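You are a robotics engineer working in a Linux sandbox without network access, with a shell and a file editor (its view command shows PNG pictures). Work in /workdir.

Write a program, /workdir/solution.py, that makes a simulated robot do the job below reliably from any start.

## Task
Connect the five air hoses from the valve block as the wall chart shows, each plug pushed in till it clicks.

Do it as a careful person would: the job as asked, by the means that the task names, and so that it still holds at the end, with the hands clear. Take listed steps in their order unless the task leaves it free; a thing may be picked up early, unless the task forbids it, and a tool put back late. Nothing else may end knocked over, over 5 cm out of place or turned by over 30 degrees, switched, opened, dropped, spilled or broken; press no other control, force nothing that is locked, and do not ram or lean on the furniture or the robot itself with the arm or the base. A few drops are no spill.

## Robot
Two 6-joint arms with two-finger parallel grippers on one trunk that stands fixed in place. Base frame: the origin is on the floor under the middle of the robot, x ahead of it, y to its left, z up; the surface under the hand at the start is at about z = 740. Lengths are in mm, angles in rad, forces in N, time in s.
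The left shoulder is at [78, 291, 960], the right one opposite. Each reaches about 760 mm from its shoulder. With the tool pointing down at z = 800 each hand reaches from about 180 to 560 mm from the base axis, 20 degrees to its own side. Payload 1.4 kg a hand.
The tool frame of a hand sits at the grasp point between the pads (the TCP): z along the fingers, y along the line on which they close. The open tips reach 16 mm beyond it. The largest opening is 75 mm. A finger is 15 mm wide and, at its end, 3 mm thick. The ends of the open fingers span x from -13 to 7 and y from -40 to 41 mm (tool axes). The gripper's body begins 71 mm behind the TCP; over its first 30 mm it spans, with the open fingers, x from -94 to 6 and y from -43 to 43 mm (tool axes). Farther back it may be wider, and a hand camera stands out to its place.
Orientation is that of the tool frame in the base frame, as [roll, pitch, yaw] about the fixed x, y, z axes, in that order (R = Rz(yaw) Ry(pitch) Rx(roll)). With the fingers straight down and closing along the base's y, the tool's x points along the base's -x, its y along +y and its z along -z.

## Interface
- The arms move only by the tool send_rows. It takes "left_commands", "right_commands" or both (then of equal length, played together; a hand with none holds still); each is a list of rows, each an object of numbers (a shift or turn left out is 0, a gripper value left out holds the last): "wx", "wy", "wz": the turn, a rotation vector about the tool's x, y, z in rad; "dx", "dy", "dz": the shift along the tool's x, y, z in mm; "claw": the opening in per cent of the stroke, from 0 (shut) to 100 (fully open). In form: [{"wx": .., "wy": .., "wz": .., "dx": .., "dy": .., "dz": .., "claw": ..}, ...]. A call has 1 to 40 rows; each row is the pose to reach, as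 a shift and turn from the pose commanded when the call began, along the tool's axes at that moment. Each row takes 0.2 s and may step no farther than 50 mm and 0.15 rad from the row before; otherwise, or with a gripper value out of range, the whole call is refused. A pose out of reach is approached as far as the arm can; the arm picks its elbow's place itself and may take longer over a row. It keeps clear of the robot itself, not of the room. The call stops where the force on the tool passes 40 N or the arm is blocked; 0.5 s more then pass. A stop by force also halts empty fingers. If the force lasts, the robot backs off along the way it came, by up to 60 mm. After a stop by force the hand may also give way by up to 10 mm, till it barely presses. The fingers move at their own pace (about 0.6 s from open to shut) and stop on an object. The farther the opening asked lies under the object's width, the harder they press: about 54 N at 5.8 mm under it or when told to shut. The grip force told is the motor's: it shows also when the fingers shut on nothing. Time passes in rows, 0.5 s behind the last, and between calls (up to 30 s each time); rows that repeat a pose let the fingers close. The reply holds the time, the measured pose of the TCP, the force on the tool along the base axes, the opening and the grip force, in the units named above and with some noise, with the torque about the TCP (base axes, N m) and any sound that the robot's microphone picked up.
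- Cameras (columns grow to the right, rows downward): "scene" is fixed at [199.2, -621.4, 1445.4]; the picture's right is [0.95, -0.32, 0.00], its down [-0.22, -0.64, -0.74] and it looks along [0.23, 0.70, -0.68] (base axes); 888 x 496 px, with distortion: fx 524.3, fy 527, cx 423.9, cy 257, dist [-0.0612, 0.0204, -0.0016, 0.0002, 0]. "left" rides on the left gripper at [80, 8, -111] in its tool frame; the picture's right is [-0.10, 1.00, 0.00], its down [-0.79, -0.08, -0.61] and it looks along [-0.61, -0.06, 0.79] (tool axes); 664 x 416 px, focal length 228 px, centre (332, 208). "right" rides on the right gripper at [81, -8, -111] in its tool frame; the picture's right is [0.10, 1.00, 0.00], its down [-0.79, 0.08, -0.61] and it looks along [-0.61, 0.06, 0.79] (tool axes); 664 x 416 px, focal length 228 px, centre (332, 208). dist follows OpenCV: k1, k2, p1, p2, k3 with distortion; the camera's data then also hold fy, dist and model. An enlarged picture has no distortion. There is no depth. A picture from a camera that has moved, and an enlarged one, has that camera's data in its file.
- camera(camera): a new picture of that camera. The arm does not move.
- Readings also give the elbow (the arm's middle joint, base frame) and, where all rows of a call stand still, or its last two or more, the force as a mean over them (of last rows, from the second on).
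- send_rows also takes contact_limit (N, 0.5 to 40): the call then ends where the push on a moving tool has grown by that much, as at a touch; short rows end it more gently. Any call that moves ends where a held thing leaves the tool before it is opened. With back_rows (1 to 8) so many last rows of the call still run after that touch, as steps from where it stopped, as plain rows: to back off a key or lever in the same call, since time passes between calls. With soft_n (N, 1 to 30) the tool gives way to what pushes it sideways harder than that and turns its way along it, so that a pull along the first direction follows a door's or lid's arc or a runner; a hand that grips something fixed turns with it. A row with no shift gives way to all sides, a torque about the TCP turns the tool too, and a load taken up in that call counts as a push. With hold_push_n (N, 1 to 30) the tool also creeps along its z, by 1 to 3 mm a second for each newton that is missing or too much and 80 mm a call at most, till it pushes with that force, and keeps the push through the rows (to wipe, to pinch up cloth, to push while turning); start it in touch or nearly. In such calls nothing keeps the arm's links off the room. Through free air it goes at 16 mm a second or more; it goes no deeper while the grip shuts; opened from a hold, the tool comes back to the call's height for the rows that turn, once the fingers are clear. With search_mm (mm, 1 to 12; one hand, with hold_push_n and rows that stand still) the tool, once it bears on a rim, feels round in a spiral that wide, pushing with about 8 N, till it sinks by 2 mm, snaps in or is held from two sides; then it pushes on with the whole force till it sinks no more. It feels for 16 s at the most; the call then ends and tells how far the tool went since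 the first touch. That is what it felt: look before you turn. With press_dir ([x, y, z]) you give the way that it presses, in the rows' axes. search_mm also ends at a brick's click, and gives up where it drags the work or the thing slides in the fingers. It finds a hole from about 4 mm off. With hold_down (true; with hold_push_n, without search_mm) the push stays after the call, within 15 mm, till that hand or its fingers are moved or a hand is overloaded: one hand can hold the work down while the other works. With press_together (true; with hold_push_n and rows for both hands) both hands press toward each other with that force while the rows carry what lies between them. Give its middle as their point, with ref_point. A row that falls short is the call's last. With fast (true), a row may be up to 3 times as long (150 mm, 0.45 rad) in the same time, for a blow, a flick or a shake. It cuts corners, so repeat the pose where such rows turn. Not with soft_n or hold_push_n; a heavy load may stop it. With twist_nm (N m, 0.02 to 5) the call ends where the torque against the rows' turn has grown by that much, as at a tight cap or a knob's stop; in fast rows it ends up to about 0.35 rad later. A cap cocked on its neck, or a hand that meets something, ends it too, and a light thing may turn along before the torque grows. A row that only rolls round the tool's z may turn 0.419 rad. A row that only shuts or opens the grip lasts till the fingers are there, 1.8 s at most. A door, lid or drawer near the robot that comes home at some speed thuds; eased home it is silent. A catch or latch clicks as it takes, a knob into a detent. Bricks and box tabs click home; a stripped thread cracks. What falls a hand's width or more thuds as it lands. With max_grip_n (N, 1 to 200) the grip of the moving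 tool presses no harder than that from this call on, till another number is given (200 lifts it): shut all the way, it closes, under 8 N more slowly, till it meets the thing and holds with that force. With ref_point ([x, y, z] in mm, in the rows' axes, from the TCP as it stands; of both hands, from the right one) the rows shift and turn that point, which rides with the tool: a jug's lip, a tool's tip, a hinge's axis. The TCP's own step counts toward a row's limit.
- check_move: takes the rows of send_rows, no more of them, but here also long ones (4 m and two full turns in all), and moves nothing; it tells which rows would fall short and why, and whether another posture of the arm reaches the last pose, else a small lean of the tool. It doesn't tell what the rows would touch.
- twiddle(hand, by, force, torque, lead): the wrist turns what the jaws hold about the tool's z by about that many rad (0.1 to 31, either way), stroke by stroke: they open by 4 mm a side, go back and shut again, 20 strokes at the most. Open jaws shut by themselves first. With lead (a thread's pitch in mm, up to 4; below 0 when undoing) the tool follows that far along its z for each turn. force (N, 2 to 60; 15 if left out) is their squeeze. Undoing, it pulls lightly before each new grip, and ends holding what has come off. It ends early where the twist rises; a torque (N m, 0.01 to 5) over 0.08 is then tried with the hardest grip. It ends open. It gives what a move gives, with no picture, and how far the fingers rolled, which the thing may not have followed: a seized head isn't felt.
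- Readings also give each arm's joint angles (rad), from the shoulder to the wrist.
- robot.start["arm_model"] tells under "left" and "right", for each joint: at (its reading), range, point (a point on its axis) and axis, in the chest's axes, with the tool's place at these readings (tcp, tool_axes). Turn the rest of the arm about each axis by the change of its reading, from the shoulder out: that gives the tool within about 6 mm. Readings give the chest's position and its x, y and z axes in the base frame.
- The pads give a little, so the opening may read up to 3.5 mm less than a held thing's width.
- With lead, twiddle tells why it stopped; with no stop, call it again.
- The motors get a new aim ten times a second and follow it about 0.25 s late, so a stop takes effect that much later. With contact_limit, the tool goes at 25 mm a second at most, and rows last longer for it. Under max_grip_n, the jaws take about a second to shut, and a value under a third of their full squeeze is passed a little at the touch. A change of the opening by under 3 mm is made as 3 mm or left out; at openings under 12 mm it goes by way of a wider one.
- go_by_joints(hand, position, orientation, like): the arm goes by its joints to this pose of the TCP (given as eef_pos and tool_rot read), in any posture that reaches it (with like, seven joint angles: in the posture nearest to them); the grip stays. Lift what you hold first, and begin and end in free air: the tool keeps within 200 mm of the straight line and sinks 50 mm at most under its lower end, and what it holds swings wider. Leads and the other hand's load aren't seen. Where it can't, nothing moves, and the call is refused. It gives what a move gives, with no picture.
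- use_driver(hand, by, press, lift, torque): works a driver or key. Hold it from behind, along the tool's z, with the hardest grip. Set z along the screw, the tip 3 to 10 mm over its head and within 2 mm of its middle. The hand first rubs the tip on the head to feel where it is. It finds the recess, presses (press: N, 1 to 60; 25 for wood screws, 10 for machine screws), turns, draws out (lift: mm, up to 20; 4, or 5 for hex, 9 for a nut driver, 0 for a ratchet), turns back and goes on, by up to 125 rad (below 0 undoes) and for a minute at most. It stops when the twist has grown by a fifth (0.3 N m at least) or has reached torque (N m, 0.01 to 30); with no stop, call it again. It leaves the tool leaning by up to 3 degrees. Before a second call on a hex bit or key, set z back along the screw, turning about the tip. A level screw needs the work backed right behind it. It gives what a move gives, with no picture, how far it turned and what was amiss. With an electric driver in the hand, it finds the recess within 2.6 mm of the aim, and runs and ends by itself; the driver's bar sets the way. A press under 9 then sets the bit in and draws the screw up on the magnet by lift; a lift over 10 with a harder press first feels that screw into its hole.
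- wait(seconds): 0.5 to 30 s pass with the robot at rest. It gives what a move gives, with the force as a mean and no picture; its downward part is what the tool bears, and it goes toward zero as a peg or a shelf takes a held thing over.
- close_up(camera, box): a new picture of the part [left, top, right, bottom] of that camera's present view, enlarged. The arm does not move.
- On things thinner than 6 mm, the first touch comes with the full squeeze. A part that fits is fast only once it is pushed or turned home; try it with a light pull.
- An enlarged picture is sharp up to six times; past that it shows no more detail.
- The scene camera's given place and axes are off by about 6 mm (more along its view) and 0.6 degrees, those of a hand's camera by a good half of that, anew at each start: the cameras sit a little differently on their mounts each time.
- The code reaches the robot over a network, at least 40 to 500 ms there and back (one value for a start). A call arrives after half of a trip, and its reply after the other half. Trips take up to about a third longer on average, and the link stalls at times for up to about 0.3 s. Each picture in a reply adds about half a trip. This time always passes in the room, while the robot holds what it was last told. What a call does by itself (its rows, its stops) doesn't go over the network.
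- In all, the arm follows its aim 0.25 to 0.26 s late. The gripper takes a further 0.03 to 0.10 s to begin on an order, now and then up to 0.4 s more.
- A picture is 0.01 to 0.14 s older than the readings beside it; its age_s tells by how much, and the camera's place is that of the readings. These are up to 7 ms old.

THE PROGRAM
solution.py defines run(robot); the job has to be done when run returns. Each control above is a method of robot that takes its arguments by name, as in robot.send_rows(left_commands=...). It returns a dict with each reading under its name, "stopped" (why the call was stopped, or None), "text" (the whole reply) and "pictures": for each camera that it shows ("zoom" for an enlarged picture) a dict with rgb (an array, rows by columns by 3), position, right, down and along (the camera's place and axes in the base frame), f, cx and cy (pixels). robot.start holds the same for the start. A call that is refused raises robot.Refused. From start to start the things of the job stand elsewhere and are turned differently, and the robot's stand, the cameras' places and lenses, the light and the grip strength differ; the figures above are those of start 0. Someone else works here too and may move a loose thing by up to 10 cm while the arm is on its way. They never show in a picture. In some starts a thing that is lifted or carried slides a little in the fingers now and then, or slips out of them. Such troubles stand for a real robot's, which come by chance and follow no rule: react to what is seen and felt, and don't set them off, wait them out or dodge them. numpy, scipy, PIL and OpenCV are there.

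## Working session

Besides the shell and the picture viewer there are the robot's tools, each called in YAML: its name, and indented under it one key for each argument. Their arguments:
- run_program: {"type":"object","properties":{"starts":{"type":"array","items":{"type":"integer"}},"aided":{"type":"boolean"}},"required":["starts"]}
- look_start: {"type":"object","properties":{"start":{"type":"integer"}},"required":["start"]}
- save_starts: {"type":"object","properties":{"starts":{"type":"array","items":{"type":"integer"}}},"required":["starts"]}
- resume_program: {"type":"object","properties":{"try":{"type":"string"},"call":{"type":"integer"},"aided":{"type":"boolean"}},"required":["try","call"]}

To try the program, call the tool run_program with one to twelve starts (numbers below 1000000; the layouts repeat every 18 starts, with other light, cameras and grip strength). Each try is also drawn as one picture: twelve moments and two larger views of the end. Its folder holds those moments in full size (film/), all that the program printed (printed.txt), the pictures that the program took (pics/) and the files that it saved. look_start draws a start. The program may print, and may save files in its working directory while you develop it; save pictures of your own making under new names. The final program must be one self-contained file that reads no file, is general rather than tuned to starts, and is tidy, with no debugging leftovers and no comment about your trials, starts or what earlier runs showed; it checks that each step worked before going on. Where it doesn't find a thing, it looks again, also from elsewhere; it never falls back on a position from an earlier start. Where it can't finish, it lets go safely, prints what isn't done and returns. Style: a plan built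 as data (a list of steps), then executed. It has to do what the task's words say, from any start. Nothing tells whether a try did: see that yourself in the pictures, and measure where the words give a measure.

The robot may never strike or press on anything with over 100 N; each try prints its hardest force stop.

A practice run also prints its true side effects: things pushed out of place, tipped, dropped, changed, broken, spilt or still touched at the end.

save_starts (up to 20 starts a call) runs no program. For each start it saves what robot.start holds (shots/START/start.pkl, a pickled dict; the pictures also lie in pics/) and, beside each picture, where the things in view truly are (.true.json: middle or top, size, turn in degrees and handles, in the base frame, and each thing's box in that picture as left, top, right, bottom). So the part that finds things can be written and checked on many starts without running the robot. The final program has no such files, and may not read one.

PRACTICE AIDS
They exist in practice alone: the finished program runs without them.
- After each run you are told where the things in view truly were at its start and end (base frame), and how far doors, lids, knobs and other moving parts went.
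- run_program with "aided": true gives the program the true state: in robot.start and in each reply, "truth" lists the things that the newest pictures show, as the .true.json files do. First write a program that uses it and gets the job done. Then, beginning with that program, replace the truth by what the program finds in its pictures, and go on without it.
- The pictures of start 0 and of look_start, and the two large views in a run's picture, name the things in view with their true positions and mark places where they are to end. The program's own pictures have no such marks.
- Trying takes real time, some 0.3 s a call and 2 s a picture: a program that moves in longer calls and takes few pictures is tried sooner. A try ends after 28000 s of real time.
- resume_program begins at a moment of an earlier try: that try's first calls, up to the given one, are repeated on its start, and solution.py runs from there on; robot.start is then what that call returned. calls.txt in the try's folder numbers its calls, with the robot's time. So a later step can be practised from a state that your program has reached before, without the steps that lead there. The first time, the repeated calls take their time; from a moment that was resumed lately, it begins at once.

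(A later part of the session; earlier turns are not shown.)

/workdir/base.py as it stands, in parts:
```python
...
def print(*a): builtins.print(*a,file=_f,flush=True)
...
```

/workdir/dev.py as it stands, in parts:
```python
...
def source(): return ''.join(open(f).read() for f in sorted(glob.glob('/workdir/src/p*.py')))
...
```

```bash
cd /workdir && cat src/p3_rack.py src/p4_plugs.py src/p5_setup.py
```

```text
# ---------------------------------------------------------------- seeing the rack and the chart

def blueness(rgb):
    return rgb[..., 2] - rgb[..., 0]


def chroma(rgb):
    return rgb.max(axis=-1) - rgb.min(axis=-1)


def blurred(image, sigma):
    return cv2.GaussianBlur(np.asarray(image, np.float32), (0, 0), sigma)


def peaks(scores, least, spacing):
    """Local maxima as (score, column, row), the best first, to a fraction of a cell."""
    tops = (scores >= cv2.dilate(scores, np.ones((spacing, spacing)))) & (scores > least)
    found = []
    for row, column in np.argwhere(tops[1:-1, 1:-1]) + 1:
        lines = scores[row, column - 1:column + 2], scores[row - 1:row + 2, column]
        right, down = ((c - a) / (2 * (2 * b - a - c) + 1e-9) for a, b, c in lines)
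        found.append((scores[row, column], column + right, row + down))
    return sorted(found, reverse=True)


def ring_shape(points):
    radius = np.linalg.norm(points, axis=-1)
    return np.clip(np.minimum(radius - RING_INNER, RING_OUTER - radius) + 0.5, 0, 1)


def bar_end_shape(points, side):
    inside = np.minimum(-side * points[..., 1], BAR_HEIGHT / 2 - np.abs(points[..., 2]))
    return np.clip(inside + 0.5, 0, 1)


def match_upright(view, centre, reach, feature, shape, least, pitch=0.5):
    """Places near centre, in the upright plane through it, where the picture has that shape."""
    half = 13.0
    points = grid(centre, Y, Z, reach[0] + half, reach[1] + half, pitch)
    softness = 0.3 * view.pixel_size(centre, X) / pitch
    template = blurred(shape(grid(0, Y, Z, half, half, pitch)), softness)
    image = feature(view.sample(points))
    scores = cv2.matchTemplate(image, template, cv2.TM_CCOEFF_NORMED)
    contrast = cv2.matchTemplate(image, template, cv2.TM_CCOEFF) / (template.var() * template.size)
    hidden = (~view.shows(points)).astype(np.float32)
    covered = cv2.matchTemplate(hidden, np.ones_like(template), cv2.TM_CCORR)
    corner = points[0, 0] + half * (Y + Z)
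    return [corner + pitch * (column * Y + row * Z)
            for _, column, row in peaks(scores, least, int(10 / pitch) + 1)
            if covered[round(row), round(column)] < 1 and contrast[round(row), round(column)] > 12]


def longest_row(rings):
    """The most rings that lie on one nearly level line, from left to right."""
    rings = np.array(sorted(rings[:14], key=lambda ring: -ring[1]))
    lines = [(last, unit(first - last)) for first, last in itertools.combinations(rings, 2)]
    rows = [rings[np.linalg.norm(np.cross(rings - point, line), axis=1) < 3]
            for point, line in lines if line[1] > 0.95]
    return max(rows, key=len, default=[])


def find_socket_row(view):
    """Pick the sockets out of all blue rings in view by their spacing; gives them with bearings."""
    row = max((longest_row(match_upright(view, SOCKETS[4] + depth * (X - Z / 2), (480, 110),
                                         blueness, ring_shape, 0.5, 1.0))
               for depth in (0, -45, 45, -85, 90)), key=len)
    if len(row) < 7:
        return None
    seen, best, best_score = row[:, 1], [], 0.0
    for picks in itertools.combinations(seen, 3):
        for known in itertools.combinations(SOCKETS[:, 1], 3):
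            terms = np.array([[y, 1, -y * pick] for y, pick in zip(known, picks)])
            scale, shift, slant = np.linalg.lstsq(terms, picks, rcond=None)[0]
            if not 0.6 < scale < 1.6 or abs(slant) > 1e-3:
                continue
            expected = (scale * SOCKETS[:, 1] + shift) / (1 + slant * SOCKETS[:, 1])
            gaps = np.abs(expected[:, None] - seen)
            score = np.clip(1 - (gaps.min(axis=1) / 4) ** 2, 0, 1).sum()
            if score > best_score:
                best, best_score = np.argwhere(gaps < 4), score
    return (SOCKETS[best[:, 0]], view.bearing_of(row[best[:, 1]])) if len(best) >= 7 else None


def find_landmarks(view):
    """Socket rings and ends of the chart's colour bars near their expected places."""
    marks = [(socket, blueness, ring_shape, 0.7) for socket in SOCKETS]
    for row, (end, side) in itertools.product(CHART_ROWS, ((BAR_LEFT, 1), (BAR_RIGHT, -1))):
        marks.append((row + end * Y, chroma, lambda p, side=side: bar_end_shape(p, side), 0.85))
    points, places = [], []
    for point, feature, shape, least in marks:
        if view.shows(point[None, None]).all() and 0 < view.pixel_size(point, X) < 3.2:
            for place in match_upright(view, point, (16, 16), feature, shape, least)[:1]:
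                points.append(point)
                places.append(place)
    return (np.array(points), view.bearing_of(places)) if points else None


def find_fingertips(view, tips):
    """Bearings of the two dark fingertips against the table, or None."""
    grey = blurred(view.rgb.max(axis=-1), 1.0)
    reach = int(view.focal * 0.075)
    pixels = []
    for column, row in view.project(tips).astype(int):
        left, top = max(column - reach, 0), max(row - reach, 0)
        window = grey[top:row + reach, left:column + reach]
        dark = window < (np.median(window) + np.percentile(window[-3:], 10)) / 2
        _, labels = cv2.connectedComponents(dark.astype(np.uint8))
        rows, columns = np.nonzero(labels == np.bincount(labels[-1], minlength=2)[1:].argmax() + 1)
        if len(rows) < 50 or rows.min() == 0:
            return None
        end = columns[rows <= rows.min() + view.focal * 0.008]
        if np.ptp(end) > view.focal * 0.035:
            return None
        pixels.append((left + end.mean(), top + rows.min() - 0.5))
    return view.bearings(pixels)


def sign_image(view, centre, half_width, half_height):
    points = grid(centre, -Y, -Z, half_width, half_height, 0.3)
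    if not view.shows(points).all():
        raise Setback("a sign is out of view")
    return view.sample(points).mean(axis=-1)


def chart_entry(view, centre, half_width):
    """The writing in one of the chart's boxes, closely cropped."""
    grey = sign_image(view, centre, half_width, 19.0)
    ink = (grey < 0.6 * np.percentile(grey, 80)).astype(np.uint8)
    _, blots, sizes, _ = cv2.connectedComponentsWithStats(ink)
    rim = np.r_[0, blots[[0, -1]].ravel(), blots[:, [0, -1]].ravel()]
    _, _, widths, heights, areas = sizes.T
    lettered = ((0.3 * len(grey) < heights) & (heights < 0.68 * len(grey))
                & (areas > np.maximum(300, 0.22 * widths * heights)))
    letters = ~np.isin(blots, rim) & lettered[blots]
    if not letters.any():
        raise Setback("a box of the chart cannot be read")
    writing = cv2.dilate(letters.astype(np.uint8), np.ones((9, 9)))
    left, top, width, height = cv2.boundingRect(writing)
    return grey[top:top + height, left:left + width]


def likeness(entry, label):
    """How well an entry of the chart, at its best size, matches what a socket's label says."""
    sizes = (cv2.resize(entry, None, fx=scale, fy=scale, interpolation=cv2.INTER_AREA)
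             for scale in np.geomspace(0.3, 0.8, 50))
    return max((cv2.matchTemplate(label, word, cv2.TM_CCOEFF_NORMED).max() for word in sizes
                if np.all(np.less(word.shape, label.shape))), default=0.0)


def colour_shares(rgb):
    """How well each pixel fits each hue of hose, from 0 to 1."""
    hue, saturation, value = cv2.split(cv2.cvtColor(rgb, cv2.COLOR_RGB2HSV))
    vivid = np.clip((saturation - 0.3) / 0.2, 0, 1) * np.clip(saturation * value / 12 - 1, 0, 1)
    return {colour: vivid * np.clip((32 - np.abs((hue - usual + 180) % 360 - 180)) / 12, 0, 1)
            for colour, usual in HUES.items()}


def pair_up(scores, least):
    """For each row the column that goes with it; every pair has to be a clear match."""
    rows, columns = linear_sum_assignment(scores, maximize=True)
    if np.array(scores)[rows, columns].min() < least:
        raise Setback("the chart does not clearly match the rack")
    return columns


def read_chart(chart_views, label_views):
    """The chart's rows as (colour, the valve's socket, the port's socket)."""
    valve_view, bar_view, port_view = chart_views
    bars = []
    for row in CHART_ROWS:
        shares = colour_shares(bar_view.sample(grid(row + (BAR_LEFT - 22) * Y, Y, Z, 14, 5, 1)))
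        shares = [share.mean() for share in shares.values()]
        bars.append([*shares, 1 - max(shares)])
    columns = [[COLOURS[index] for index in pair_up(bars, 0.5)]]
    for view, y, width, sockets in ((valve_view, CHART_VALVE_Y, 20, VALVES),
                                    (port_view, CHART_PORT_Y, 60, PORTS)):
        entries = [chart_entry(view, row + y * Y, width) for row in CHART_ROWS]
        labels = [sign_image(label_views[i], SOCKETS[i] + LABEL_RISE * Z, 26, 10) for i in sockets]
        scores = [[likeness(entry, label) for label in labels] for entry in entries]
        columns.append([sockets[i] for i in pair_up(scores, 0.7)])
    return list(zip(*columns))


# ---------------------------------------------------------------- seeing the plugs

@dataclass
class Plug:
    """A plug's pose: the middle of its coloured sleeve, and the way its nose points."""

    colour: str
    middle: np.ndarray
    direction: np.ndarray
    quality: float = 0.0

    def at(self, station):
        return self.middle + np.multiply.outer(station - SLEEVE_MIDDLE, self.direction)

    def moved(self, pose):
        return Plug(self.colour, carry(pose, self.middle), pose[:3, :3] @ self.direction,
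                    self.quality)

    def hull(self):
        return self.at(np.linspace(0, PLUG_LENGTH, 6))

    @property
    def yaw(self):
        return np.degrees(np.arctan2(self.direction[1], self.direction[0]))


def home_in(socket, colour=""):
    return Plug(colour, socket - (SHOULDER_END - SLEEVE_MIDDLE) * X, X)


DARK, TINTED, PLAIN, SEAM = range(4)


def plug_outline():
    """Edge points as rows of station, radius, angle from the eye's side, the way out across the
    edge (along the axis, or 0 for sideways), and what lies inside it."""
    def sides(first, last, radius, count, kind):
        return [(station, radius, side * 1.52, 0, kind)
                for side in (-1, 1) for station in np.linspace(first, last, count)]

    def arc(station, radius, count, kind, way=1):
        return [(station, radius, angle, way, kind) for angle in np.linspace(-1.15, 1.15, count)]

    return np.array(sides(1.0, 5.0, COLLAR_RADIUS, 5, DARK)
                    + arc(0.6, COLLAR_RADIUS - 0.1, 12, DARK, -1)
                    + arc(COLLAR_END, COLLAR_RADIUS, 16, SEAM)
                    + sides(7.4, SLEEVE_END - 1, PLUG_RADIUS, 9, TINTED)
                    + arc(SLEEVE_END - 0.3, PLUG_RADIUS, 16, TINTED)
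                    + sides(SLEEVE_END + 1, SHOULDER_END - 1, PLUG_RADIUS, 2, PLAIN)
                    + arc(SHOULDER_END - 0.6, PLUG_RADIUS - 0.05, 10, PLAIN)
                    + sides(PLUG_LENGTH - 5, PLUG_LENGTH - 1, NOSE_RADIUS, 3, PLAIN)
                    + arc(PLUG_LENGTH - 0.7, NOSE_RADIUS - 0.1, 6, PLAIN)).T


OUTLINE = plug_outline()
TABLE_PITCH = 1.5
TABLE = grid(np.array([-150.0, -18.0, PLUG_RADIUS]), Y, X, 412.5, 156, TABLE_PITCH)


def outline_points(eye, middles, directions):
    """For many poses of a plug, its edge points and the way out across each edge."""
    station, radius, angle, way, _ = OUTLINE[:, None, :, None]
    middles, directions = middles[:, None], directions[:, None]
    sideways = unit(np.cross(directions, eye - middles))
    from_behind = (directions * (eye - middles)).sum(axis=-1, keepdims=True) < 0
    facing = np.cross(sideways, directions) * np.where(from_behind & (way < 0), -1, 1)
    outward = np.cos(angle) * facing + np.sin(angle) * sideways
    points = middles + (station - SLEEVE_MIDDLE) * directions + radius * outward
    forward = np.cross(np.cos(angle) * sideways - np.sin(angle) * facing, points - eye)
    return points, np.where(way == 0, outward, way * unit(forward))


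def tint(rgb, colour):
    """How strongly each pixel leans to the colour, in steps of a just clear difference."""
    if colour == "white":
        return np.log(rgb.min(axis=-1) + 10) / 0.15
    angle = np.radians(HUES[colour] - np.array([0, 120, 240], np.float32))
    return np.arcsinh(rgb @ np.cos(angle) / 40) * 2.5


def edge_fit(view, colour, blur):
    """A function that tells, for many poses, how far the picture bears out each edge point."""
    light = np.log(view.rgb + 10)
    plain = 1 - sum(colour_shares(view.rgb).values())
    signed = blurred(np.dstack([-light.max(axis=-1) / 0.3, tint(view.rgb, colour), plain]), blur)
    detail = (blurred(light, blur) - blurred(light, 3 * blur)) / 0.1
    kind = OUTLINE[4].astype(int)
    if colour == "white":
        kind[(kind == TINTED) & (OUTLINE[3] > 0)] = PLAIN
    on_nose = OUTLINE[0] > SHOULDER_END

    def responses(poses):
        middles, directions = poses[:, :3], poses[:, 3:]
        points, across = outline_points(view.eye, middles, directions)
        across = across * ((points - view.eye) @ view.camera[:3, 2:3]) * 1.3 * blur / view.focal
        inner, outer = view.sample(points - across, signed), view.sample(points + across, signed)
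        change = view.sample(points - across, detail) - view.sample(points + across, detail)
        step = inner - outer
        strength = np.choose(kind, [step[..., 0], step[..., 1], np.linalg.norm(change, axis=-1),
                                    step[..., 0] - step[..., 1]])
        strength = strength / (1 + np.abs(strength)) * np.where(kind == PLAIN, inner[..., 2], 1)
        shoulders = (middles + (SHOULDER_END - SLEEVE_MIDDLE) * directions - view.eye)[:, None]
        rays = points[:, on_nose] - view.eye
        shares = (shoulders @ directions[..., None]) / (rays @ directions[..., None] + 1e-9)
        passing = np.linalg.norm(shares * rays - shoulders, axis=-1)
        strength[:, on_nose] *= (passing > PLUG_RADIUS) | (shares[..., 0] > 1)
        return strength

    return responses


@dataclass(frozen=True)
class Leeway:
    """How far a plug may be from a guess, in mm and rad: how widely it is sought in the guess's
    plane, and by how much it is likely to rise or tip out of that plane, to lie nearer or farther
    than guessed, and to have turned."""

    reach: float
    swing: float
    rise: float = 2.0
    tip: float = 0.05
    depth: float = 50.0
    turn: float = np.inf


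def fit_plug(view, guess, leeway, normal=Z, half_gap=np.inf):
    """The pose of a plug that suits the picture best, near the plane through the guess that has
    this normal. Edges that lie over half_gap beside its axis count as hidden."""
    def swung(middles, direction, angles, pivot):
        turned = np.cos(angles) * direction + np.sin(angles) * np.cross(normal, direction)
        return np.hstack([middles + (SLEEVE_MIDDLE - pivot) * (turned - direction), unit(turned)])

    def evolve(poses, stages):
        for softness, responses in stages:
            for _ in range(5):
                shifts, directions = poses[:, :3] - guess.middle, poses[:, 3:]
                strays = np.c_[shifts @ normal / leeway.rise, directions @ normal / leeway.tip,
                               shifts @ sight / leeway.depth, directions @ aside / leeway.turn]
                scores = responses(poses)[:, in_view].mean(axis=1)
                scores -= 0.012 * np.log1p(strays ** 2).sum(axis=1)
                best = poses[np.argsort(-scores)[:20]]
                first, second, third = best[random.integers(20, size=(3, 200))]
                jitter = random.normal(0, softness, (200, 6)) * np.repeat([1.0, 0.07], 3)
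                jitter[:, :3] += random.normal(0, 4 * softness, (200, 1)) * sight
                poses = first + random.uniform(0, 0.8, (200, 1)) * (second - third + jitter)
                poses = np.vstack([best, np.hstack([poses[:, :3], unit(poses[:, 3:])])])
            angles = np.linspace(-0.3, 0.3, 61)[:, None]
            poses = np.vstack([poses, swung(best[0, :3], best[0, 3:], angles, COLLAR_END)])
        plug = Plug(guess.colour, best[0, :3], best[0, 3:])
        plug.quality = scores.max() * looks_like_plug(view, plug)
        return plug

    random = np.random.default_rng(0)
    sight, aside = unit(guess.middle - view.eye), np.cross(normal, guess.direction)
    in_view = np.abs(OUTLINE[1] * np.sin(OUTLINE[2])) < half_gap
    count = 1500 if leeway.swing < 1 else 4000
    shifts = random.normal(0, leeway.reach / 2, (count, 2)) @ [guess.direction, aside]
    angles = random.uniform(-leeway.swing, leeway.swing, (count, 1))
    seeds = swung(guess.middle + shifts, guess.direction, angles, SLEEVE_MIDDLE)
    pixels_per_mm = view.focal / ((guess.middle - view.eye) @ view.camera[:3, 2])
    stages = [(softness, edge_fit(view, guess.colour, max(softness * pixels_per_mm, 0.9)))
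              for softness in (1.3, 0.7, 0.35, 0.2)]
    return max(evolve(seeds, stages), evolve(seeds, stages[2:]), key=lambda plug: plug.quality)


def looks_like_plug(view, plug):
    """Whether a sleeve of the right colour and a dark collar lie where the pose has them."""
    sideways = unit(np.cross(plug.direction, view.eye - plug.middle))
    outward = unit(np.cross(sideways, plug.direction) + np.outer((-1, 0, 1), sideways))[:, None]
    sleeve = view.sample(plug.at(np.arange(COLLAR_END, SLEEVE_END)) + PLUG_RADIUS * outward)
    collar = view.sample(plug.at(np.arange(1.0, COLLAR_END - 1)) + COLLAR_RADIUS * outward)
    shares = {colour: share.mean() for colour, share in colour_shares(sleeve).items()}
    if plug.colour in shares:
        return shares[plug.colour] > max(0.1, 0.4 * sum(shares.values()))
    contrast = np.percentile(sleeve.max(axis=-1), 75) / (np.median(collar.max(axis=-1)) + 1)
    return sum(shares.values()) < 0.35 and contrast > 1.6


def table_plan(views):
    """A plan of the table from pictures taken at one place, and which of its points they show."""
    rgb, shown = np.zeros(TABLE.shape, np.float32), np.zeros(TABLE.shape[:2], bool)
    for view in views:
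        covered = view.shows(TABLE) & (unit(TABLE - view.eye)[..., 2] < -0.45)
        rgb[covered] = view.sample(TABLE)[covered]
        shown |= covered
    rgb[~shown] = np.median(rgb[shown]) if shown.any() else 0
    return rgb, shown


def table_shares(rgb, shown):
    """Each colour's share in the points of the table."""
    grey = rgb.min(axis=-1)
    table = cv2.medianBlur(grey.astype(np.uint8), 31).astype(np.float32) + 1
    white = np.clip((grey / table - 1.08) / 0.15, 0, 1) * (chroma(rgb) < 0.25 * grey)
    return {**colour_shares(rgb), "white": white * shown}


def white_sleeve_scores(rgb):
    """How much each place is like a sleeve that is brighter than its flanks, with a dark collar."""
    def beside(image, offset):
        shift = np.c_[np.eye(2), np.array([offset.real, offset.imag]) / -TABLE_PITCH]
        return cv2.warpAffine(image, shift, image.shape[::-1], borderMode=cv2.BORDER_REPLICATE)

    def score(way):
        streak = np.mean([beside(whiteness, way * along) for along in (-5, 0, 5)], axis=0)
        sleeve = np.minimum(beside(streak, 3j * way), beside(streak, -3j * way))
        flanks = np.maximum(beside(streak, 10.5j * way), beside(streak, -10.5j * way))
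        collar = np.min([beside(light, way * along) for along in (-11, -14, -17)], axis=0)
        return np.minimum(sleeve - flanks, 0.1 + (sleeve - collar) / 2)

    whiteness, light = (blurred(np.log(grey + 10), 0.8) for grey in (rgb.min(-1), rgb.max(-1)))
    return np.max([score(way) for way in np.exp(2j * np.pi * np.arange(16) / 16)], axis=0)


def sleeve_spots(rgb, shown):
    """For each colour, (score, place) of the patches that may be a plug's sleeve."""
    scores = {colour: blurred(share, 2.3) - 1.5 * blurred(share, 9.0)
              for colour, share in colour_shares(rgb).items()}
    scores["white"] = 1.8 * white_sleeve_scores(rgb) * shown
    return {colour: [(score, TABLE[round(row), round(column)])
                     for score, column, row in peaks(scores[colour], 0.3, 13)]
            for colour in COLOURS}


def hose_mask(share):
    """The patches of a colour that are longer than any part of a plug."""
    _, labels, boxes, _ = cv2.connectedComponentsWithStats(np.uint8(share > 0.3))
    return np.uint8((labels > 0) & (np.hypot(boxes[:, 2], boxes[:, 3]) > 24)[labels])


def crossings(shares):
    """Pairs of an upper and a lower hose: the upper one fills a gap in the lower one."""
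    def grown(mask, size):
        return cv2.dilate(mask, cv2.getStructuringElement(cv2.MORPH_ELLIPSE, (size, size)))

    def pieces(mask, filling):
        return len(np.unique(cv2.connectedComponents(mask | filling)[1][mask > 0]))

    masks = {colour: hose_mask(share) for colour, share in shares.items()}
    return {(upper, lower) for upper, lower in itertools.permutations(masks, 2)
            if pieces(masks[lower], grown(masks[upper], 5) & grown(masks[lower], 51))
            < pieces(masks[lower], 0)}


def stretches(colour, points):
    """The short straight stretches of a hose, each posed like a plug, from its points."""
    found = []
    for point in points[::8]:
        near = points[np.linalg.norm(points - point, axis=1) < 14]
        spreads, axes = np.linalg.eigh((near - near.mean(axis=0)).T @ (near - near.mean(axis=0)))
        if spreads[2] > max(8 * spreads[1], 40 * len(near)):
            found.append(Plug(colour, near.mean(axis=0), axes[:, 2]))
    return found


def find_hole(view, socket, plug, fingers=()):
    """Where the socket's middle shows on the rack's face, seen past a plug and the fingers."""
    pitch, half, reach = 0.125, 11.0, 7.0
    points = grid(socket, Y, Z, half, half, pitch)
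    usable = np.ones_like(view.free)
    rounds = np.array([(0, np.cos(angle), np.sin(angle)) for angle in np.arange(0, 6.28, 0.3)])
    hiding = [np.vstack([plug.at(station) + (radius + 0.5) * rounds for station in (0.0, end)])
              for end, radius in ((SHOULDER_END, PLUG_RADIUS), (PLUG_LENGTH, NOSE_RADIUS))]
    for part in (*hiding, *fingers):
        cv2.fillConvexPoly(usable, cv2.convexHull(view.project(part).astype(np.int32)), 0)
    mask = (view.sample(points, usable) > 0.99).astype(np.float32)
    rings = ring_shape(grid(0, Y, Z, half + reach, half + reach, pitch)).astype(np.float32)
    face = blueness(view.sample(points))
    scores = cv2.matchTemplate(rings, face, cv2.TM_CCOEFF_NORMED, mask=mask)
    found = peaks(np.nan_to_num(scores, posinf=0, neginf=0), 0.6, 9)
    if mask.mean() < 0.1 or not found:
        return None
    _, column, row = found[0]
    return socket + (reach - column * pitch) * Y + (reach - row * pitch) * Z


def stand_off(view, socket, colour):
    """How far a socket's plug stands out from its seat: infinite if there is no plug to be seen,
    None if the socket's ring is hidden."""
    plug = fit_plug(view, home_in(socket - 3 * X, colour), Leeway(10.0, 0.2))
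    if plug.quality < 0.35:
        return np.inf
    hole = find_hole(view, socket, plug)
    if hole is None:
        return None
    sight = plug.at(SHOULDER_END) - view.eye
    return -view.eye[0] - sight[0] * (hole[2] - view.eye[2]) / sight[2]


# ---------------------------------------------------------------- getting to know the place

# Poses are (x, y, z, yaw, tilt, roll) of the left hand in the base frame. FIRST_LOOKS are where
# the rack is sought; in CALIBRATION_LOOKS x counts from the rack's face.
FIRST_LOOKS = ((330, 60, 930, 0, 40), (330, -10, 940, 0, 44), (340, 140, 950, -10, 42),
               (390, 40, 910, 0, 40), (290, 60, 960, -10, 36))
CALIBRATION_LOOKS = ((-140, 130, 890, 0, 42), (-90, 210, 840, 0, 35), (-45, 270, 800, 0, 30),
                     (-110, 340, 820, -25, 30), (-160, 260, 830, -55, 25),
                     (-170, 180, 800, -80, 30), (-130, 40, 860, -40, 15), (-45, -10, 800, 0, 30),
                     (-150, 90, 830, 25, 30), (-170, 170, 810, 55, 28), (-140, 200, 830, 75, 15),
                     (-200, 300, 900, 10, 5))


def locate_rack(arm):
    for look in FIRST_LOOKS:
        arm.travel(arm.own_pose(*look), opening=0.0)
        view = arm.look()
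        row = find_socket_row(view)
        if row is not None:
            arm.sightings = [(view.joints, *row)]
            arm.calibrate()
            if np.median(np.linalg.norm(arm.misses(arm.errors), axis=1)) < 3:
                return
            arm.sightings, arm.errors = [], arm.USUAL.copy()
    raise Setback("the rack's sockets are not to be seen")


def measure_fingers(arm):
    """See where the fingertips lie in the hand's own camera."""
    found = []
    for x, y in ((300, 200), (350, 150), (320, 90), (380, 250), (280, 280), (360, 40)):
        arm.travel(arm.own_pose(x, y, 860, 0, -20), opening=STROKE)
        arm.grip(STROKE)
        tips = HEEL + np.outer((-1, 1), Y) * (arm.opening / 2 + 1.5)
        bearings = find_fingertips(arm.look(carry(arm.tool, HEEL), 3.6), carry(arm.tool, tips))
        if bearings is None:
            continue
        if any(np.abs(bearings - other).max() < 0.002 for other in found):
            arm.fingertips = [(tips, bearings)] * 3
            return
        found.append(bearings)
    raise Setback(f"the {arm.hand} fingertips are not to be seen")


def calibrate_arm(arm):
    """Learn the arm's errors from how the rack and the chart look from many poses."""
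    locate_rack(arm)
    for x, *rest in CALIBRATION_LOOKS:
        face = carry(inverse(arm.base()), SOCKETS[4])[0]
        pose = arm.own_pose(face + x, *rest)
        if arm.room_at(pose, 0.0, 0.03) < 15:
            continue
        arm.travel(pose)
        view = arm.look()
        landmarks = find_landmarks(view)
        if landmarks is not None:
            arm.sightings.append((view.joints, *landmarks))
            arm.calibrate()
    measure_fingers(arm)
    arm.calibrate()
    misses = np.linalg.norm(arm.misses(arm.errors), axis=1)
    if len(arm.sightings) < 6 or np.percentile(misses, 75) > 7:
        raise Setback(f"the {arm.hand} camera's views of the rack do not agree")


def study_chart(arm, y):
    """Read the labels over the sockets and then the chart, from in front of the valve block."""
    arm.travel(frame((-135, y, 190), attitude(0, 42)), opening=0.0)
    label_views = [arm.look(socket + LABEL_RISE * Z, 6) for socket in SOCKETS]
    arm.travel(frame((-80, y, 315), attitude(0, 65)))
    columns = CHART_VALVE_Y, BAR_LEFT, CHART_PORT_Y
    return read_chart([arm.look(CHART_ROWS[2] + y * Y, 2.2) for y in columns], label_views)
```

```bash
cd /workdir && cat dev.py hooks.py harness.py ed.py res2.py rs.py sm.sh ev.sh lg.sh; cat t19.py; cat t23.py; ls runs | tail -30
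```

```text
import re, sys, pickle, builtins, glob, types, time, os
import numpy as np, cv2
np.set_printoptions(precision=2,suppress=True,linewidth=220)
def source(): return ''.join(open(f).read() for f in sorted(glob.glob('/workdir/src/p*.py')))
def load(src=None):
    m=types.ModuleType('sol'); sys.modules['sol']=m; src=src or source()
    import linecache; linecache.cache['sol.py']=(len(src),None,src.splitlines(True),'sol.py')
    exec(compile(src,'sol.py','exec'),m.__dict__)
    def gs(v):
        d=dict(v.__dict__); d['rgb']=cv2.imencode('.png',d['rgb'].astype(np.uint8),[cv2.IMWRITE_PNG_COMPRESSION,1])[1]; d['free']=cv2.imencode('.png',d['free'].astype(np.uint8))[1]; return d
    def ss(v,d):
        v.__dict__.update(d); v.rgb=cv2.imdecode(d['rgb'],1).astype(np.float32); v.free=cv2.imdecode(d['free'],0).astype(np.float32)
    m.View.__getstate__=gs; m.View.__setstate__=ss
    return m
class Rec:
    def __init__(s,robot):
        s.r=robot; s.start=robot.start; s.Refused=robot.Refused; s.n=0; s.truth={}; s.t=0
        s.f=open('log.txt','w'); os.makedirs('rec',exist_ok=True); s.k=0; s.note(robot.start)
    def note(s,r):
        s.t=r.get('t',s.t)
        if r.get('truth'): s.truth=r['truth']
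    def log(s,*a): builtins.print(f'[{s.n} {s.t:.0f}]',*a,file=s.f,flush=True)
    def dump(s,name,obj):
        s.k+=1; pickle.dump(obj,open(f'rec/{s.k:04d}_{s.n}_{name}.pkl','wb')); return s.k
    def __getattr__(s,name):
        def f(**kw):
            r=getattr(s.r,name)(**kw); s.n+=1; s.note(r)
            ex=[l for l in r['text'].splitlines() if not re.match(r'(t|(left|right)_(eef_pos|tool_rot|wrist_force|mean force|wrist_torque|width|grasp_force|joint angles|elbow)|(left|right) joints allow.*|chest \w+|stops so far):',l)] if name not in('camera','close_up') else []
            if ex: s.log('   reply',name,ex,'' if not r.get('stopped') else 'STOPPED')
            return r
        return f
def save(n,im): cv2.imwrite(n,np.ascontiguousarray(np.clip(im,0,255).astype(np.uint8)[...,::-1]) if im.ndim==3 else np.clip(im,0,255).astype(np.uint8))
def mont(n,ims,cols,scale=1):
    ims=[cv2.resize(np.asarray(i,np.float32),None,fx=scale,fy=scale,interpolation=cv2.INTER_AREA if scale<1 else cv2.INTER_LINEAR) for i in ims]; ims=[np.dstack([i]*3) if i.ndim==2 else i for i in ims]
    h=max(i.shape[0] for i in ims)+2; w=max(i.shape[1] for i in ims)+2; out=np.zeros((h*-(-len(ims)//cols),w*cols,3))
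    for k,i in enumerate(ims): out[k//cols*h:k//cols*h+i.shape[0],k%cols*w:k%cols*w+i.shape[1]]=i
    save(n,out)
def recs(run,name='*'): return [pickle.load(open(f,'rb')) for f in sorted(glob.glob(f'/workdir/runs/{run}/rec/*_{name}.pkl'))]
def drawplug(v,p,size=300,mm=32):
    import sol as S
    pts,ac=S.outline_points(v.eye,p.middle[None],p.direction[None]); c=v.project(p.at(22.)); k=size/2/(mm*v.focal/((p.middle-v.eye)@v.camera[:3,2]))
    M=np.array([[k,0,size/2-k*c[0]],[0,k,size/2-k*c[1]]]); im=np.clip(cv2.warpAffine(v.rgb,M,(size,size),flags=cv2.INTER_CUBIC),0,255).astype(np.uint8)
    for u in (v.project(pts[0])-c)*k+size/2: cv2.circle(im,(int(u[0]*16),int(u[1]*16)),8,(255,0,255),-1,cv2.LINE_AA,4)
    cv2.putText(im,f'{p.quality:.2f}',(2,14),0,.5,(0,255,255)); return im
def mkarm(st):
    import sol
    a=sol.Arm.__new__(sol.Arm); a.__dict__.update(st); return a
from dev import *
import traceback
def hook(S,R,name,post=None,cls=None,dump=True,pre=None):
    o=S if cls is None else getattr(S,cls)
    if not hasattr(o,name): return
    f=getattr(o,name)
    def g(*a,**k):
        if pre: pre(*a,**k)
        try: r=f(*a,**k)
        except (S.Setback,R.Refused) as e:
            R.log('  !',name,type(e).__name__,e, R.dump(name,(a,k,None)) if dump else ''); raise
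        i=R.dump(name,(a,k,r)) if dump else None
        if post:
            try: post(i,r,*a,**k)
            except Exception as e: R.log('hookerr',name,repr(e))
        return r
    setattr(o,name,g)
def armstate(a): return {k:v for k,v in a.__dict__.items() if k not in('robot','reply')}
def standard(S,R):
    def near(a,col):
        c=S.carry(S.inverse(a.base()),a.tool[:3,3]); return [(t['centre'],t['tilt']) for t in R.truth if t['name']==col+' hose plug' and np.linalg.norm(t['centre']-c)<90]
    for n in('find_socket_row','find_fingertips','read_chart'): hook(S,R,n,lambda i,r,*a,n=n:R.log(n,i,r if n=='read_chart' or r is None else len(r[0])))
    hook(S,R,'send_batch',lambda i,r,a,b,*_:R.log('   ',a.hand[0],len(b),a.tool[:3,3],'lead',(a.lead()*1000).round(),'w',a.opening,'F',a.reply[a.hand+'_wrist_force']),'Arm',False)
    hook(S,R,'settle',lambda i,r,a,p,*_,**k:R.log('  settle',a.tool[:3,3]-p[:3,3],np.degrees(S.turn_of(a.tool[:3,:3]@p[:3,:3].T))),'Arm',False)
    hook(S,R,'jump',lambda i,r,a,*_:R.log('  jump',a.hand,(a.lead()*1000).round()),'Arm',False)
    hook(S,R,'fit_plug',lambda i,r,v,g,*a:R.log('  fit',i,r.colour,r.middle,r.direction,'q %.2f'%r.quality,'off',r.middle-g.middle))
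    hook(S,R,'find_hole',lambda i,r,v,s,p,t:R.log('  hole',r if r is None else r-s,'tip',p.at(44.6)-s),dump=False)
    hook(S,R,'aim_error',lambda i,r,a,h,s:R.log('  miss',r[2],near(a,h.colour)),dump=False)
    hook(S,R,'push',lambda i,r,a,h,ro,F:R.log('  push',F,'depth %.1f'%r,a.reply.get('heard')),dump=False)
    f=S.table_plan; S.table_plan=lambda v,*a:(R.log('  table',R.dump('table',v[0]) if len(v)==1 else R.dump('tiles',v)),f(v,*a))[1]
    def hd(p):
        up=S.unit(np.cross(p.direction,S.Y)); e=S.HEEL-p.at(0.); return 'heel s %.1f depth %.1f y %.1f tilt %.1f skew %.1f'%(e@p.direction,-e@up,p.middle[1],np.degrees(np.arctan2(p.direction[2],-p.direction[0])),np.degrees(p.direction[1]))
    hook(S,R,'see_held',lambda i,r,a,*_:R.log('  held',hd(r[0]),'w',a.opening),dump=False)
    def cal(i,r,a):
        m=np.linalg.norm(a.misses(a.errors),axis=1); R.log('CAL',a.hand,len(a.sightings),np.percentile(m,[50,90,100]),m[-2:],a.errors[12:15],a.errors[18:21],a.errors[24:]); R.dump('arm',armstate(a))
    hook(S,R,'calibrate_arm',cal,dump=False)
    hook(S,R,'make_plan',lambda i,r,*a:R.log('PLAN',[s.colour[0]+str(s.socket) for s in r],[u[0]+'>'+l[0] for u,l in a[0].crossings]),dump=False)
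    hook(S,R,'connect',lambda i,r,b,s,*a:R.log('DONE',s.colour,s.socket),'Bench',False,lambda b,s,p,k:R.log('STEP',s.colour,s.socket,'attempt',k))
    hook(S,R,'take_up',None,'Bench',False,lambda b,a,g,p,s:R.log('TAKE',a.hand,p.colour,p.middle.round(),'yaw %.0f'%p.yaw,tuple(g.__dict__.values())))
    hook(S,R,'resting_pose',lambda i,r,*a:R.log('REST',r[:3,3].round(),'yaw %.0f'%np.degrees(np.arctan2(-r[0,1],r[1,1]))),'Bench',False)
    hook(S,R,'inspect',lambda i,r,b:R.log('INSPECT',sorted(b.seated)),'Bench',False)
    hook(S,R,'tug',None,None,False,lambda a,p,g,t:R.log('TUG',a.hand,p.colour,p.middle.round(),'yaw %.0f'%p.yaw,tuple(g.__dict__.values()),t))
    for n in('put_down','park'): hook(S,R,n,None,'Bench',False)
def main(robot):
    S=load(); R=Rec(robot); standard(S,R); open('src.py','w').write(source())
    try: S.run(R)
    except Exception as e: R.log('EXC',traceback.format_exc()); print('EXC',repr(e))
    R.log('END cpu %.0f'%time.process_time())
import sys; sys.path.insert(0,'/workdir')
from hooks import main
def run(robot): main(robot)
import glob
def rep(a,b):
    n=0
    for p in glob.glob('/workdir/src/p*.py'):
        s=open(p).read(); n+=s.count(a)
    assert n==1,(n,a)
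    for p in glob.glob('/workdir/src/p*.py'):
        s=open(p).read()
        if a in s: open(p,'w').write(s.replace(a,b))
def func(name,new):
    "replace a def/class by name (method names as Class.name)"
    import ast
    import dev
    src=dev.source(); body=ast.parse(src).body
    for part in name.split('.'):
        node=[n for n in body if getattr(n,'name',None)==part][0]; body=node.body
    first=min([node.lineno]+[d.lineno for d in node.decorator_list])
    old=''.join(src.splitlines(True)[first-1:node.end_lineno])
    if new.strip(): rep(old,new.strip('\n')+'\n')
    else: rep(('\n' if '.' in name else '\n\n')+old,'')
import sys; sys.path.insert(0,'/workdir')
from rs import *
def run(robot):
    S=load(); R=Rec(robot); standard(S,R)
    b=S.Bench.__new__(S.Bench); b.arms=[resume(S,R,'029_start21',527,h) for h in('left','right')]; b.carrying=None; b.tugged=[]
    b.note_seated(dict(enumerate('blue red yellow blue green red white yellow white green'.split())))
    last=None
    for k,c in b.seated.items():
        a=b.nearer_first(S.SOCKETS[k])[0]
        if last not in(None,a): last.park()
        last=a
        for dx,dz,t in((-75,90,20),(-35,100,5)):
            a.travel(a.tool_at(a.nearest_joints(S.frame(S.SOCKETS[k]+(dx,0,dz),S.attitude(0,t)))),S.STROKE)
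            R.dump('seat',(k,c,t,a.look(S.SOCKETS[k]-12*S.X,6)))
    b.park(); r=R.camera(camera='scene'); R.log([ (t['name'],t['centre']) for t in r['truth'] if 'plug' in t['name']])
from hooks import *
import re
def resume(S,R,run,call,hand='left'):
    "rebuild an arm as it was after that call"
    st=[s for s in recs(run,'arm') if s['hand']==hand][-1]; a=mkarm(st); a.robot=R; a.take(R.start); lead=np.zeros(6)
    for l in open(f'/workdir/runs/{run}/log.txt'):
        m=re.match(r'\[(\d+) \d+\]\s+'+hand[0]+r' \d+ .*lead \[(.*?)\]',l)
        if m and int(m[1])<=call: lead=np.array(m[2].split(),float)/1000
    a.command=a.chain.pose(a.joints+lead); return a
#!/bin/bash
for d in "$@"; do echo "== $d"; grep -E "^\[[0-9 ]+\] ([A-Z]|  !|   reply)|Error" $d/log.txt | grep -v "'heard: snap'\] $" | awk '{k=$0; sub(/^\[[0-9 ]+\]/,"",k)} k!=p && !s[$0]++ {print} {p=k}' | cut -c1-${W:-150} | head -${N:-70}; done
#!/bin/bash
# only the takes that lead to trouble
for d in "$@"; do echo "== $d  takes $(grep -c TAKE $d/log.txt)"; N=2000 W=${W:-160} ./sm.sh $d | grep -vE "STEP|CAL|! connect|! send_batch|! settle|heard: snap|^==|PLAN|END" | awk '/TAKE/{t=$0;next} /DONE|REST/{next} {if(t)print t; t=""; print}' | sed 's/  */ /g' | head -${M:-20}; done
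#!/bin/bash
awk -F'[][ ]' -v a=$2 -v b=$3 '/^\[/ && $2>=a && $2<=b' runs/$1/log.txt | sed 's/  */ /g' | cut -c1-${W:-150}
from dev import *
from scipy.sparse.csgraph import minimum_spanning_tree
from scipy.spatial.distance import cdist
S=load(); T=S.TABLE
def data(run):
    fs=sorted(glob.glob(f'runs/{run}/rec/*.pkl')); k=[i for i,f in enumerate(fs) if 'tiles' in f][:2]
    plugs=[]
    for f in fs[:k[0]]:
        if 'fit_plug' in f:
            r=pickle.load(open(f,'rb'))[2]
            if r.quality>(.43 if r.colour=='white' else .35): plugs.append(S.level(r))
    return [S.table_plan(pickle.load(open(fs[i],'rb'))) for i in k],plugs
if not os.path.exists('v/x.pkl'): pickle.dump({r:data(r) for r in [d[5:] for d in sorted(glob.glob('runs/029_*'))]},open('v/x.pkl','wb'))
def cell(p): return np.clip(np.round((p-T[0,0])[...,:2]/1.5).astype(int),0,np.array(T.shape[:2])-1)
ims=[]
for run,(plans,plugs) in pickle.load(open('v/x.pkl','rb')).items():
    out=[]; IM=[]
    for rgb,sh in plans:
        shares=S.table_shares(rgb,sh); masks={c:S.hose_mask(s) for c,s in shares.items()}; im=rgb.clip(0,255).astype(np.uint8).copy(); res=[]
        for lower in masks:
            pts=np.vstack([T[masks[lower]>0]]+[p.at(np.array([0,20.])) for p in plugs if p.colour==lower])
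            tree=minimum_spanning_tree(cdist(pts,pts)).tocoo()
            for a,b,d in zip(tree.row,tree.col,tree.data):
                if 2.5<d<100:
                    line=cell(np.linspace(pts[a],pts[b],int(d)+2))
                    for upper in masks:
                        cov=(shares[upper]*masks[upper])[line[:,0],line[:,1]].sum()
                        if upper!=lower and cov>.5: res.append(f'{upper[0]}>{lower[0]}:{cov:.1f}/{d:.0f}'); cv2.circle(im,tuple(int(x) for x in line[len(line)//2][::-1]),9,{'red':(255,0,0),'green':(0,255,0),'blue':(0,0,255),'yellow':(255,255,0),'white':(255,255,255)}[upper])
        out.append(res); IM.append(im)
    print(run[9:],len(plugs),*[' '.join(o)+' |' for o in out])
    m=(plans[0][1]&((T[...,1]>0)|~plans[1][1]))[...,None]; im=np.where(m,*IM)[::-1,::-1].copy(); cv2.putText(im,run[9:],(2,14),0,.5,(255,255,0)); ims.append(im)
mont('v/t.png',ims,2,1.35)
from dev import *
S=load(); ims=[]
for run,ids in(('029_start8',(103,244,253,268,275,301,331,336,351)),('029_start21',(141,))):
  fs=sorted(glob.glob(f'runs/{run}/rec/*fit_plug.pkl'))
  for i in ids:
    k=[n for n,f in enumerate(fs) if f.split('/')[-1].startswith('%04d'%i)][0]
    (v,g,*_),_,r=pickle.load(open(fs[k],'rb'))
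    for f in fs[k-1::-1]:
        (v0,g0,lw,*_),_,r0=pickle.load(open(f,'rb'))
        if lw.swing>3 and np.linalg.norm(r0.middle[:2]-g.middle[:2])<12 and r0.quality>.35: break
    out=[]
    for h in(6.65,19,31,43,55):
        m=v0.eye+(r0.middle-v0.eye)*(h-v0.eye[2])/(r0.middle[2]-v0.eye[2])
        out.append(S.fit_plug(v,S.Plug(g.colour,m,S.level(r0).direction),S.Leeway(14.,.6,2. if h<7 else 8.,.05 if h<7 else .6)))
    b=max(out,key=lambda p:p.quality); print(i,'z0 %.0f'%r0.middle[2],np.array([p.quality for p in out]),b.middle,b.direction); ims.append(drawplug(v,b,250))
mont('v/a.png',ims,5)
022_start14
022_start16
022_start3
022_start4
022_start8
022_start9
023_start0
024_start0
025_start0
025_start11
025_start14
025_start16
025_start17
025_start7
025_start8
025_start9
026_start8
027_start8
028_start8
029_start12
029_start13
029_start15
029_start19
029_start21
029_start22
029_start27
029_start28
029_start32
029_start8
030_start21
```

```bash
cd /workdir && python -c "
import dev
open('solution.py','w').write(dev.source())" && python -c "
import ast,sys
s=open('/workdir/solution.py').read(); ast.parse(s); print(len(s.splitlines()), max(map(len,s.splitlines())))" && mkdir -p old/src_030 && cp src/*.py old/src_030/
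```

```text
1639 101
```

View /workdir/start0/pics/000_scene.png

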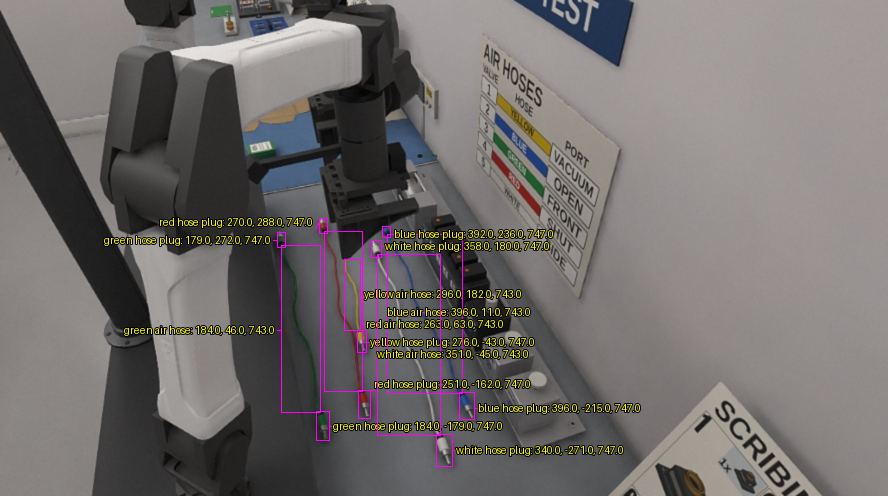

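run_program:
  starts: [0]

```text
start 0: the program ran to its end; ended at 859 s after 460 calls; force stops 0; side effects: none; picture: runs/031_start0/film.png
truly, at the start (base frame, mm): yellow air hose middle [296.0, 182.0, 743.0]; yellow hose plug middle [312.0, 407.0, 747.0], turned 175.0 degrees; yellow hose plug middle [276.0, -43.0, 747.0], turned -5.0 degrees; blue air hose middle [396.0, 11.0, 743.0]; blue hose plug middle [392.0, 236.0, 747.0], turned -179.0 degrees; blue hose plug middle [396.0, -215.0, 747.0], turned 0.0 degrees; green air hose middle [184.0, 46.0, 743.0]; green hose plug middle [179.0, 272.0, 747.0], turned -179.0 degrees; green hose plug middle [184.0, -179.0, 747.0], turned 1.0 degrees; red air hose middle [263.0, 63.0, 743.0]; red hose plug middle [270.0, 288.0, 747.0], turned 178.0 degrees; red hose plug middle [251.0, -162.0, 747.0], turned -3.0 degrees; white air hose middle [351.0, -45.0, 743.0]; white hose plug middle [358.0, 180.0, 747.0], turned 178.0 degrees; white hose plug middle [340.0, -271.0, 747.0], turned -2.0 degrees
truly, at the end (base frame, mm): yellow air hose middle [343.0, 33.0, 759.0]; yellow hose plug middle [435.0, 122.0, 782.0], turned 89.0 degrees; yellow hose plug middle [435.0, -100.0, 782.0], turned -90.0 degrees; blue air hose middle [390.0, 197.0, 763.0]; blue hose plug middle [435.0, 350.0, 782.0], turned -90.0 degrees; blue hose plug middle [435.0, 86.0, 782.0], turned 89.0 degrees; green air hose middle [350.0, -97.0, 762.0]; green hose plug middle [435.0, 50.0, 782.0], turned 91.0 degrees; green hose plug middle [435.0, -256.0, 782.0], turned 89.0 degrees; red air hose middle [325.0, 114.0, 761.0]; red hose plug middle [435.0, 220.0, 782.0], turned 87.0 degrees; red hose plug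 middle [435.0, 14.0, 782.0], turned 91.0 degrees; white air hose middle [368.0, -88.0, 760.0]; white hose plug middle [435.0, -22.0, 782.0], turned 90.0 degrees; white hose plug middle [435.0, -178.0, 782.0], turned -90.0 degrees; copper nozzle middle [325.0, -640.0, 875.0], turned -90.0 degrees
All five hoses are connected as the chart shows.
```

```bash
cd /workdir && time python t19.py
```

```text
12 10 r>y:9.4/9 r>w:5.8/9 | r>y:6.0/7 r>w:5.0/9 |
13 10 w>y:7.1/15 | w>y:8.0/13 r>g:5.6/9 b>w:4.9/92 |
15 9 b>r:6.7/12 b>w:6.0/8 | b>r:6.0/14 r>w:5.0/90 b>w:4.6/90 |
19 9 y>b:6.2/14 w>b:4.0/6 | y>b:7.0/11 w>b:4.0/8 |
21 9 b>r:4.4/6 b>y:4.0/8 b>g:7.0/9 b>w:4.8/9 | b>r:6.1/12 b>y:5.5/10 b>g:9.1/12 r>w:5.8/63 y>w:3.8/63 b>w:9.1/24 |
22 9 b>r:4.0/6 r>y:6.0/8 b>w:6.6/76 | b>r:4.0/10 r>y:5.0/8 b>w:5.9/9 |
27 8 w>r:5.0/8 g>r:3.6/8 w>y:5.0/9 w>g:5.0/9 r>w:3.8/15 b>w:6.5/10 | w>y:7.4/11 w>g:8.0/10 b>w:7.0/88 |
28 9 w>b:7.9/10 w>b:10.0/20 b>w:4.0/65 | w>b:5.0/12 b>w:4.9/67 |
32 10 w>r:6.0/12 b>y:7.4/35 w>y:1.0/35 w>g:10.2/17 w>b:5.0/9 b>w:4.0/10 | w>r:5.0/10 b>y:9.0/47 w>y:6.0/47 w>g:3.0/11 b>w:7.3/13 |
8 9 w>y:3.0/20 w>b:12.0/24 b>w:6.1/8 | w>y:4.0/6 w>b:12.0/23 b>w:5.0/75 |
real	0m13.581s
user	0m12.406s
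sys	0m0.971s
```

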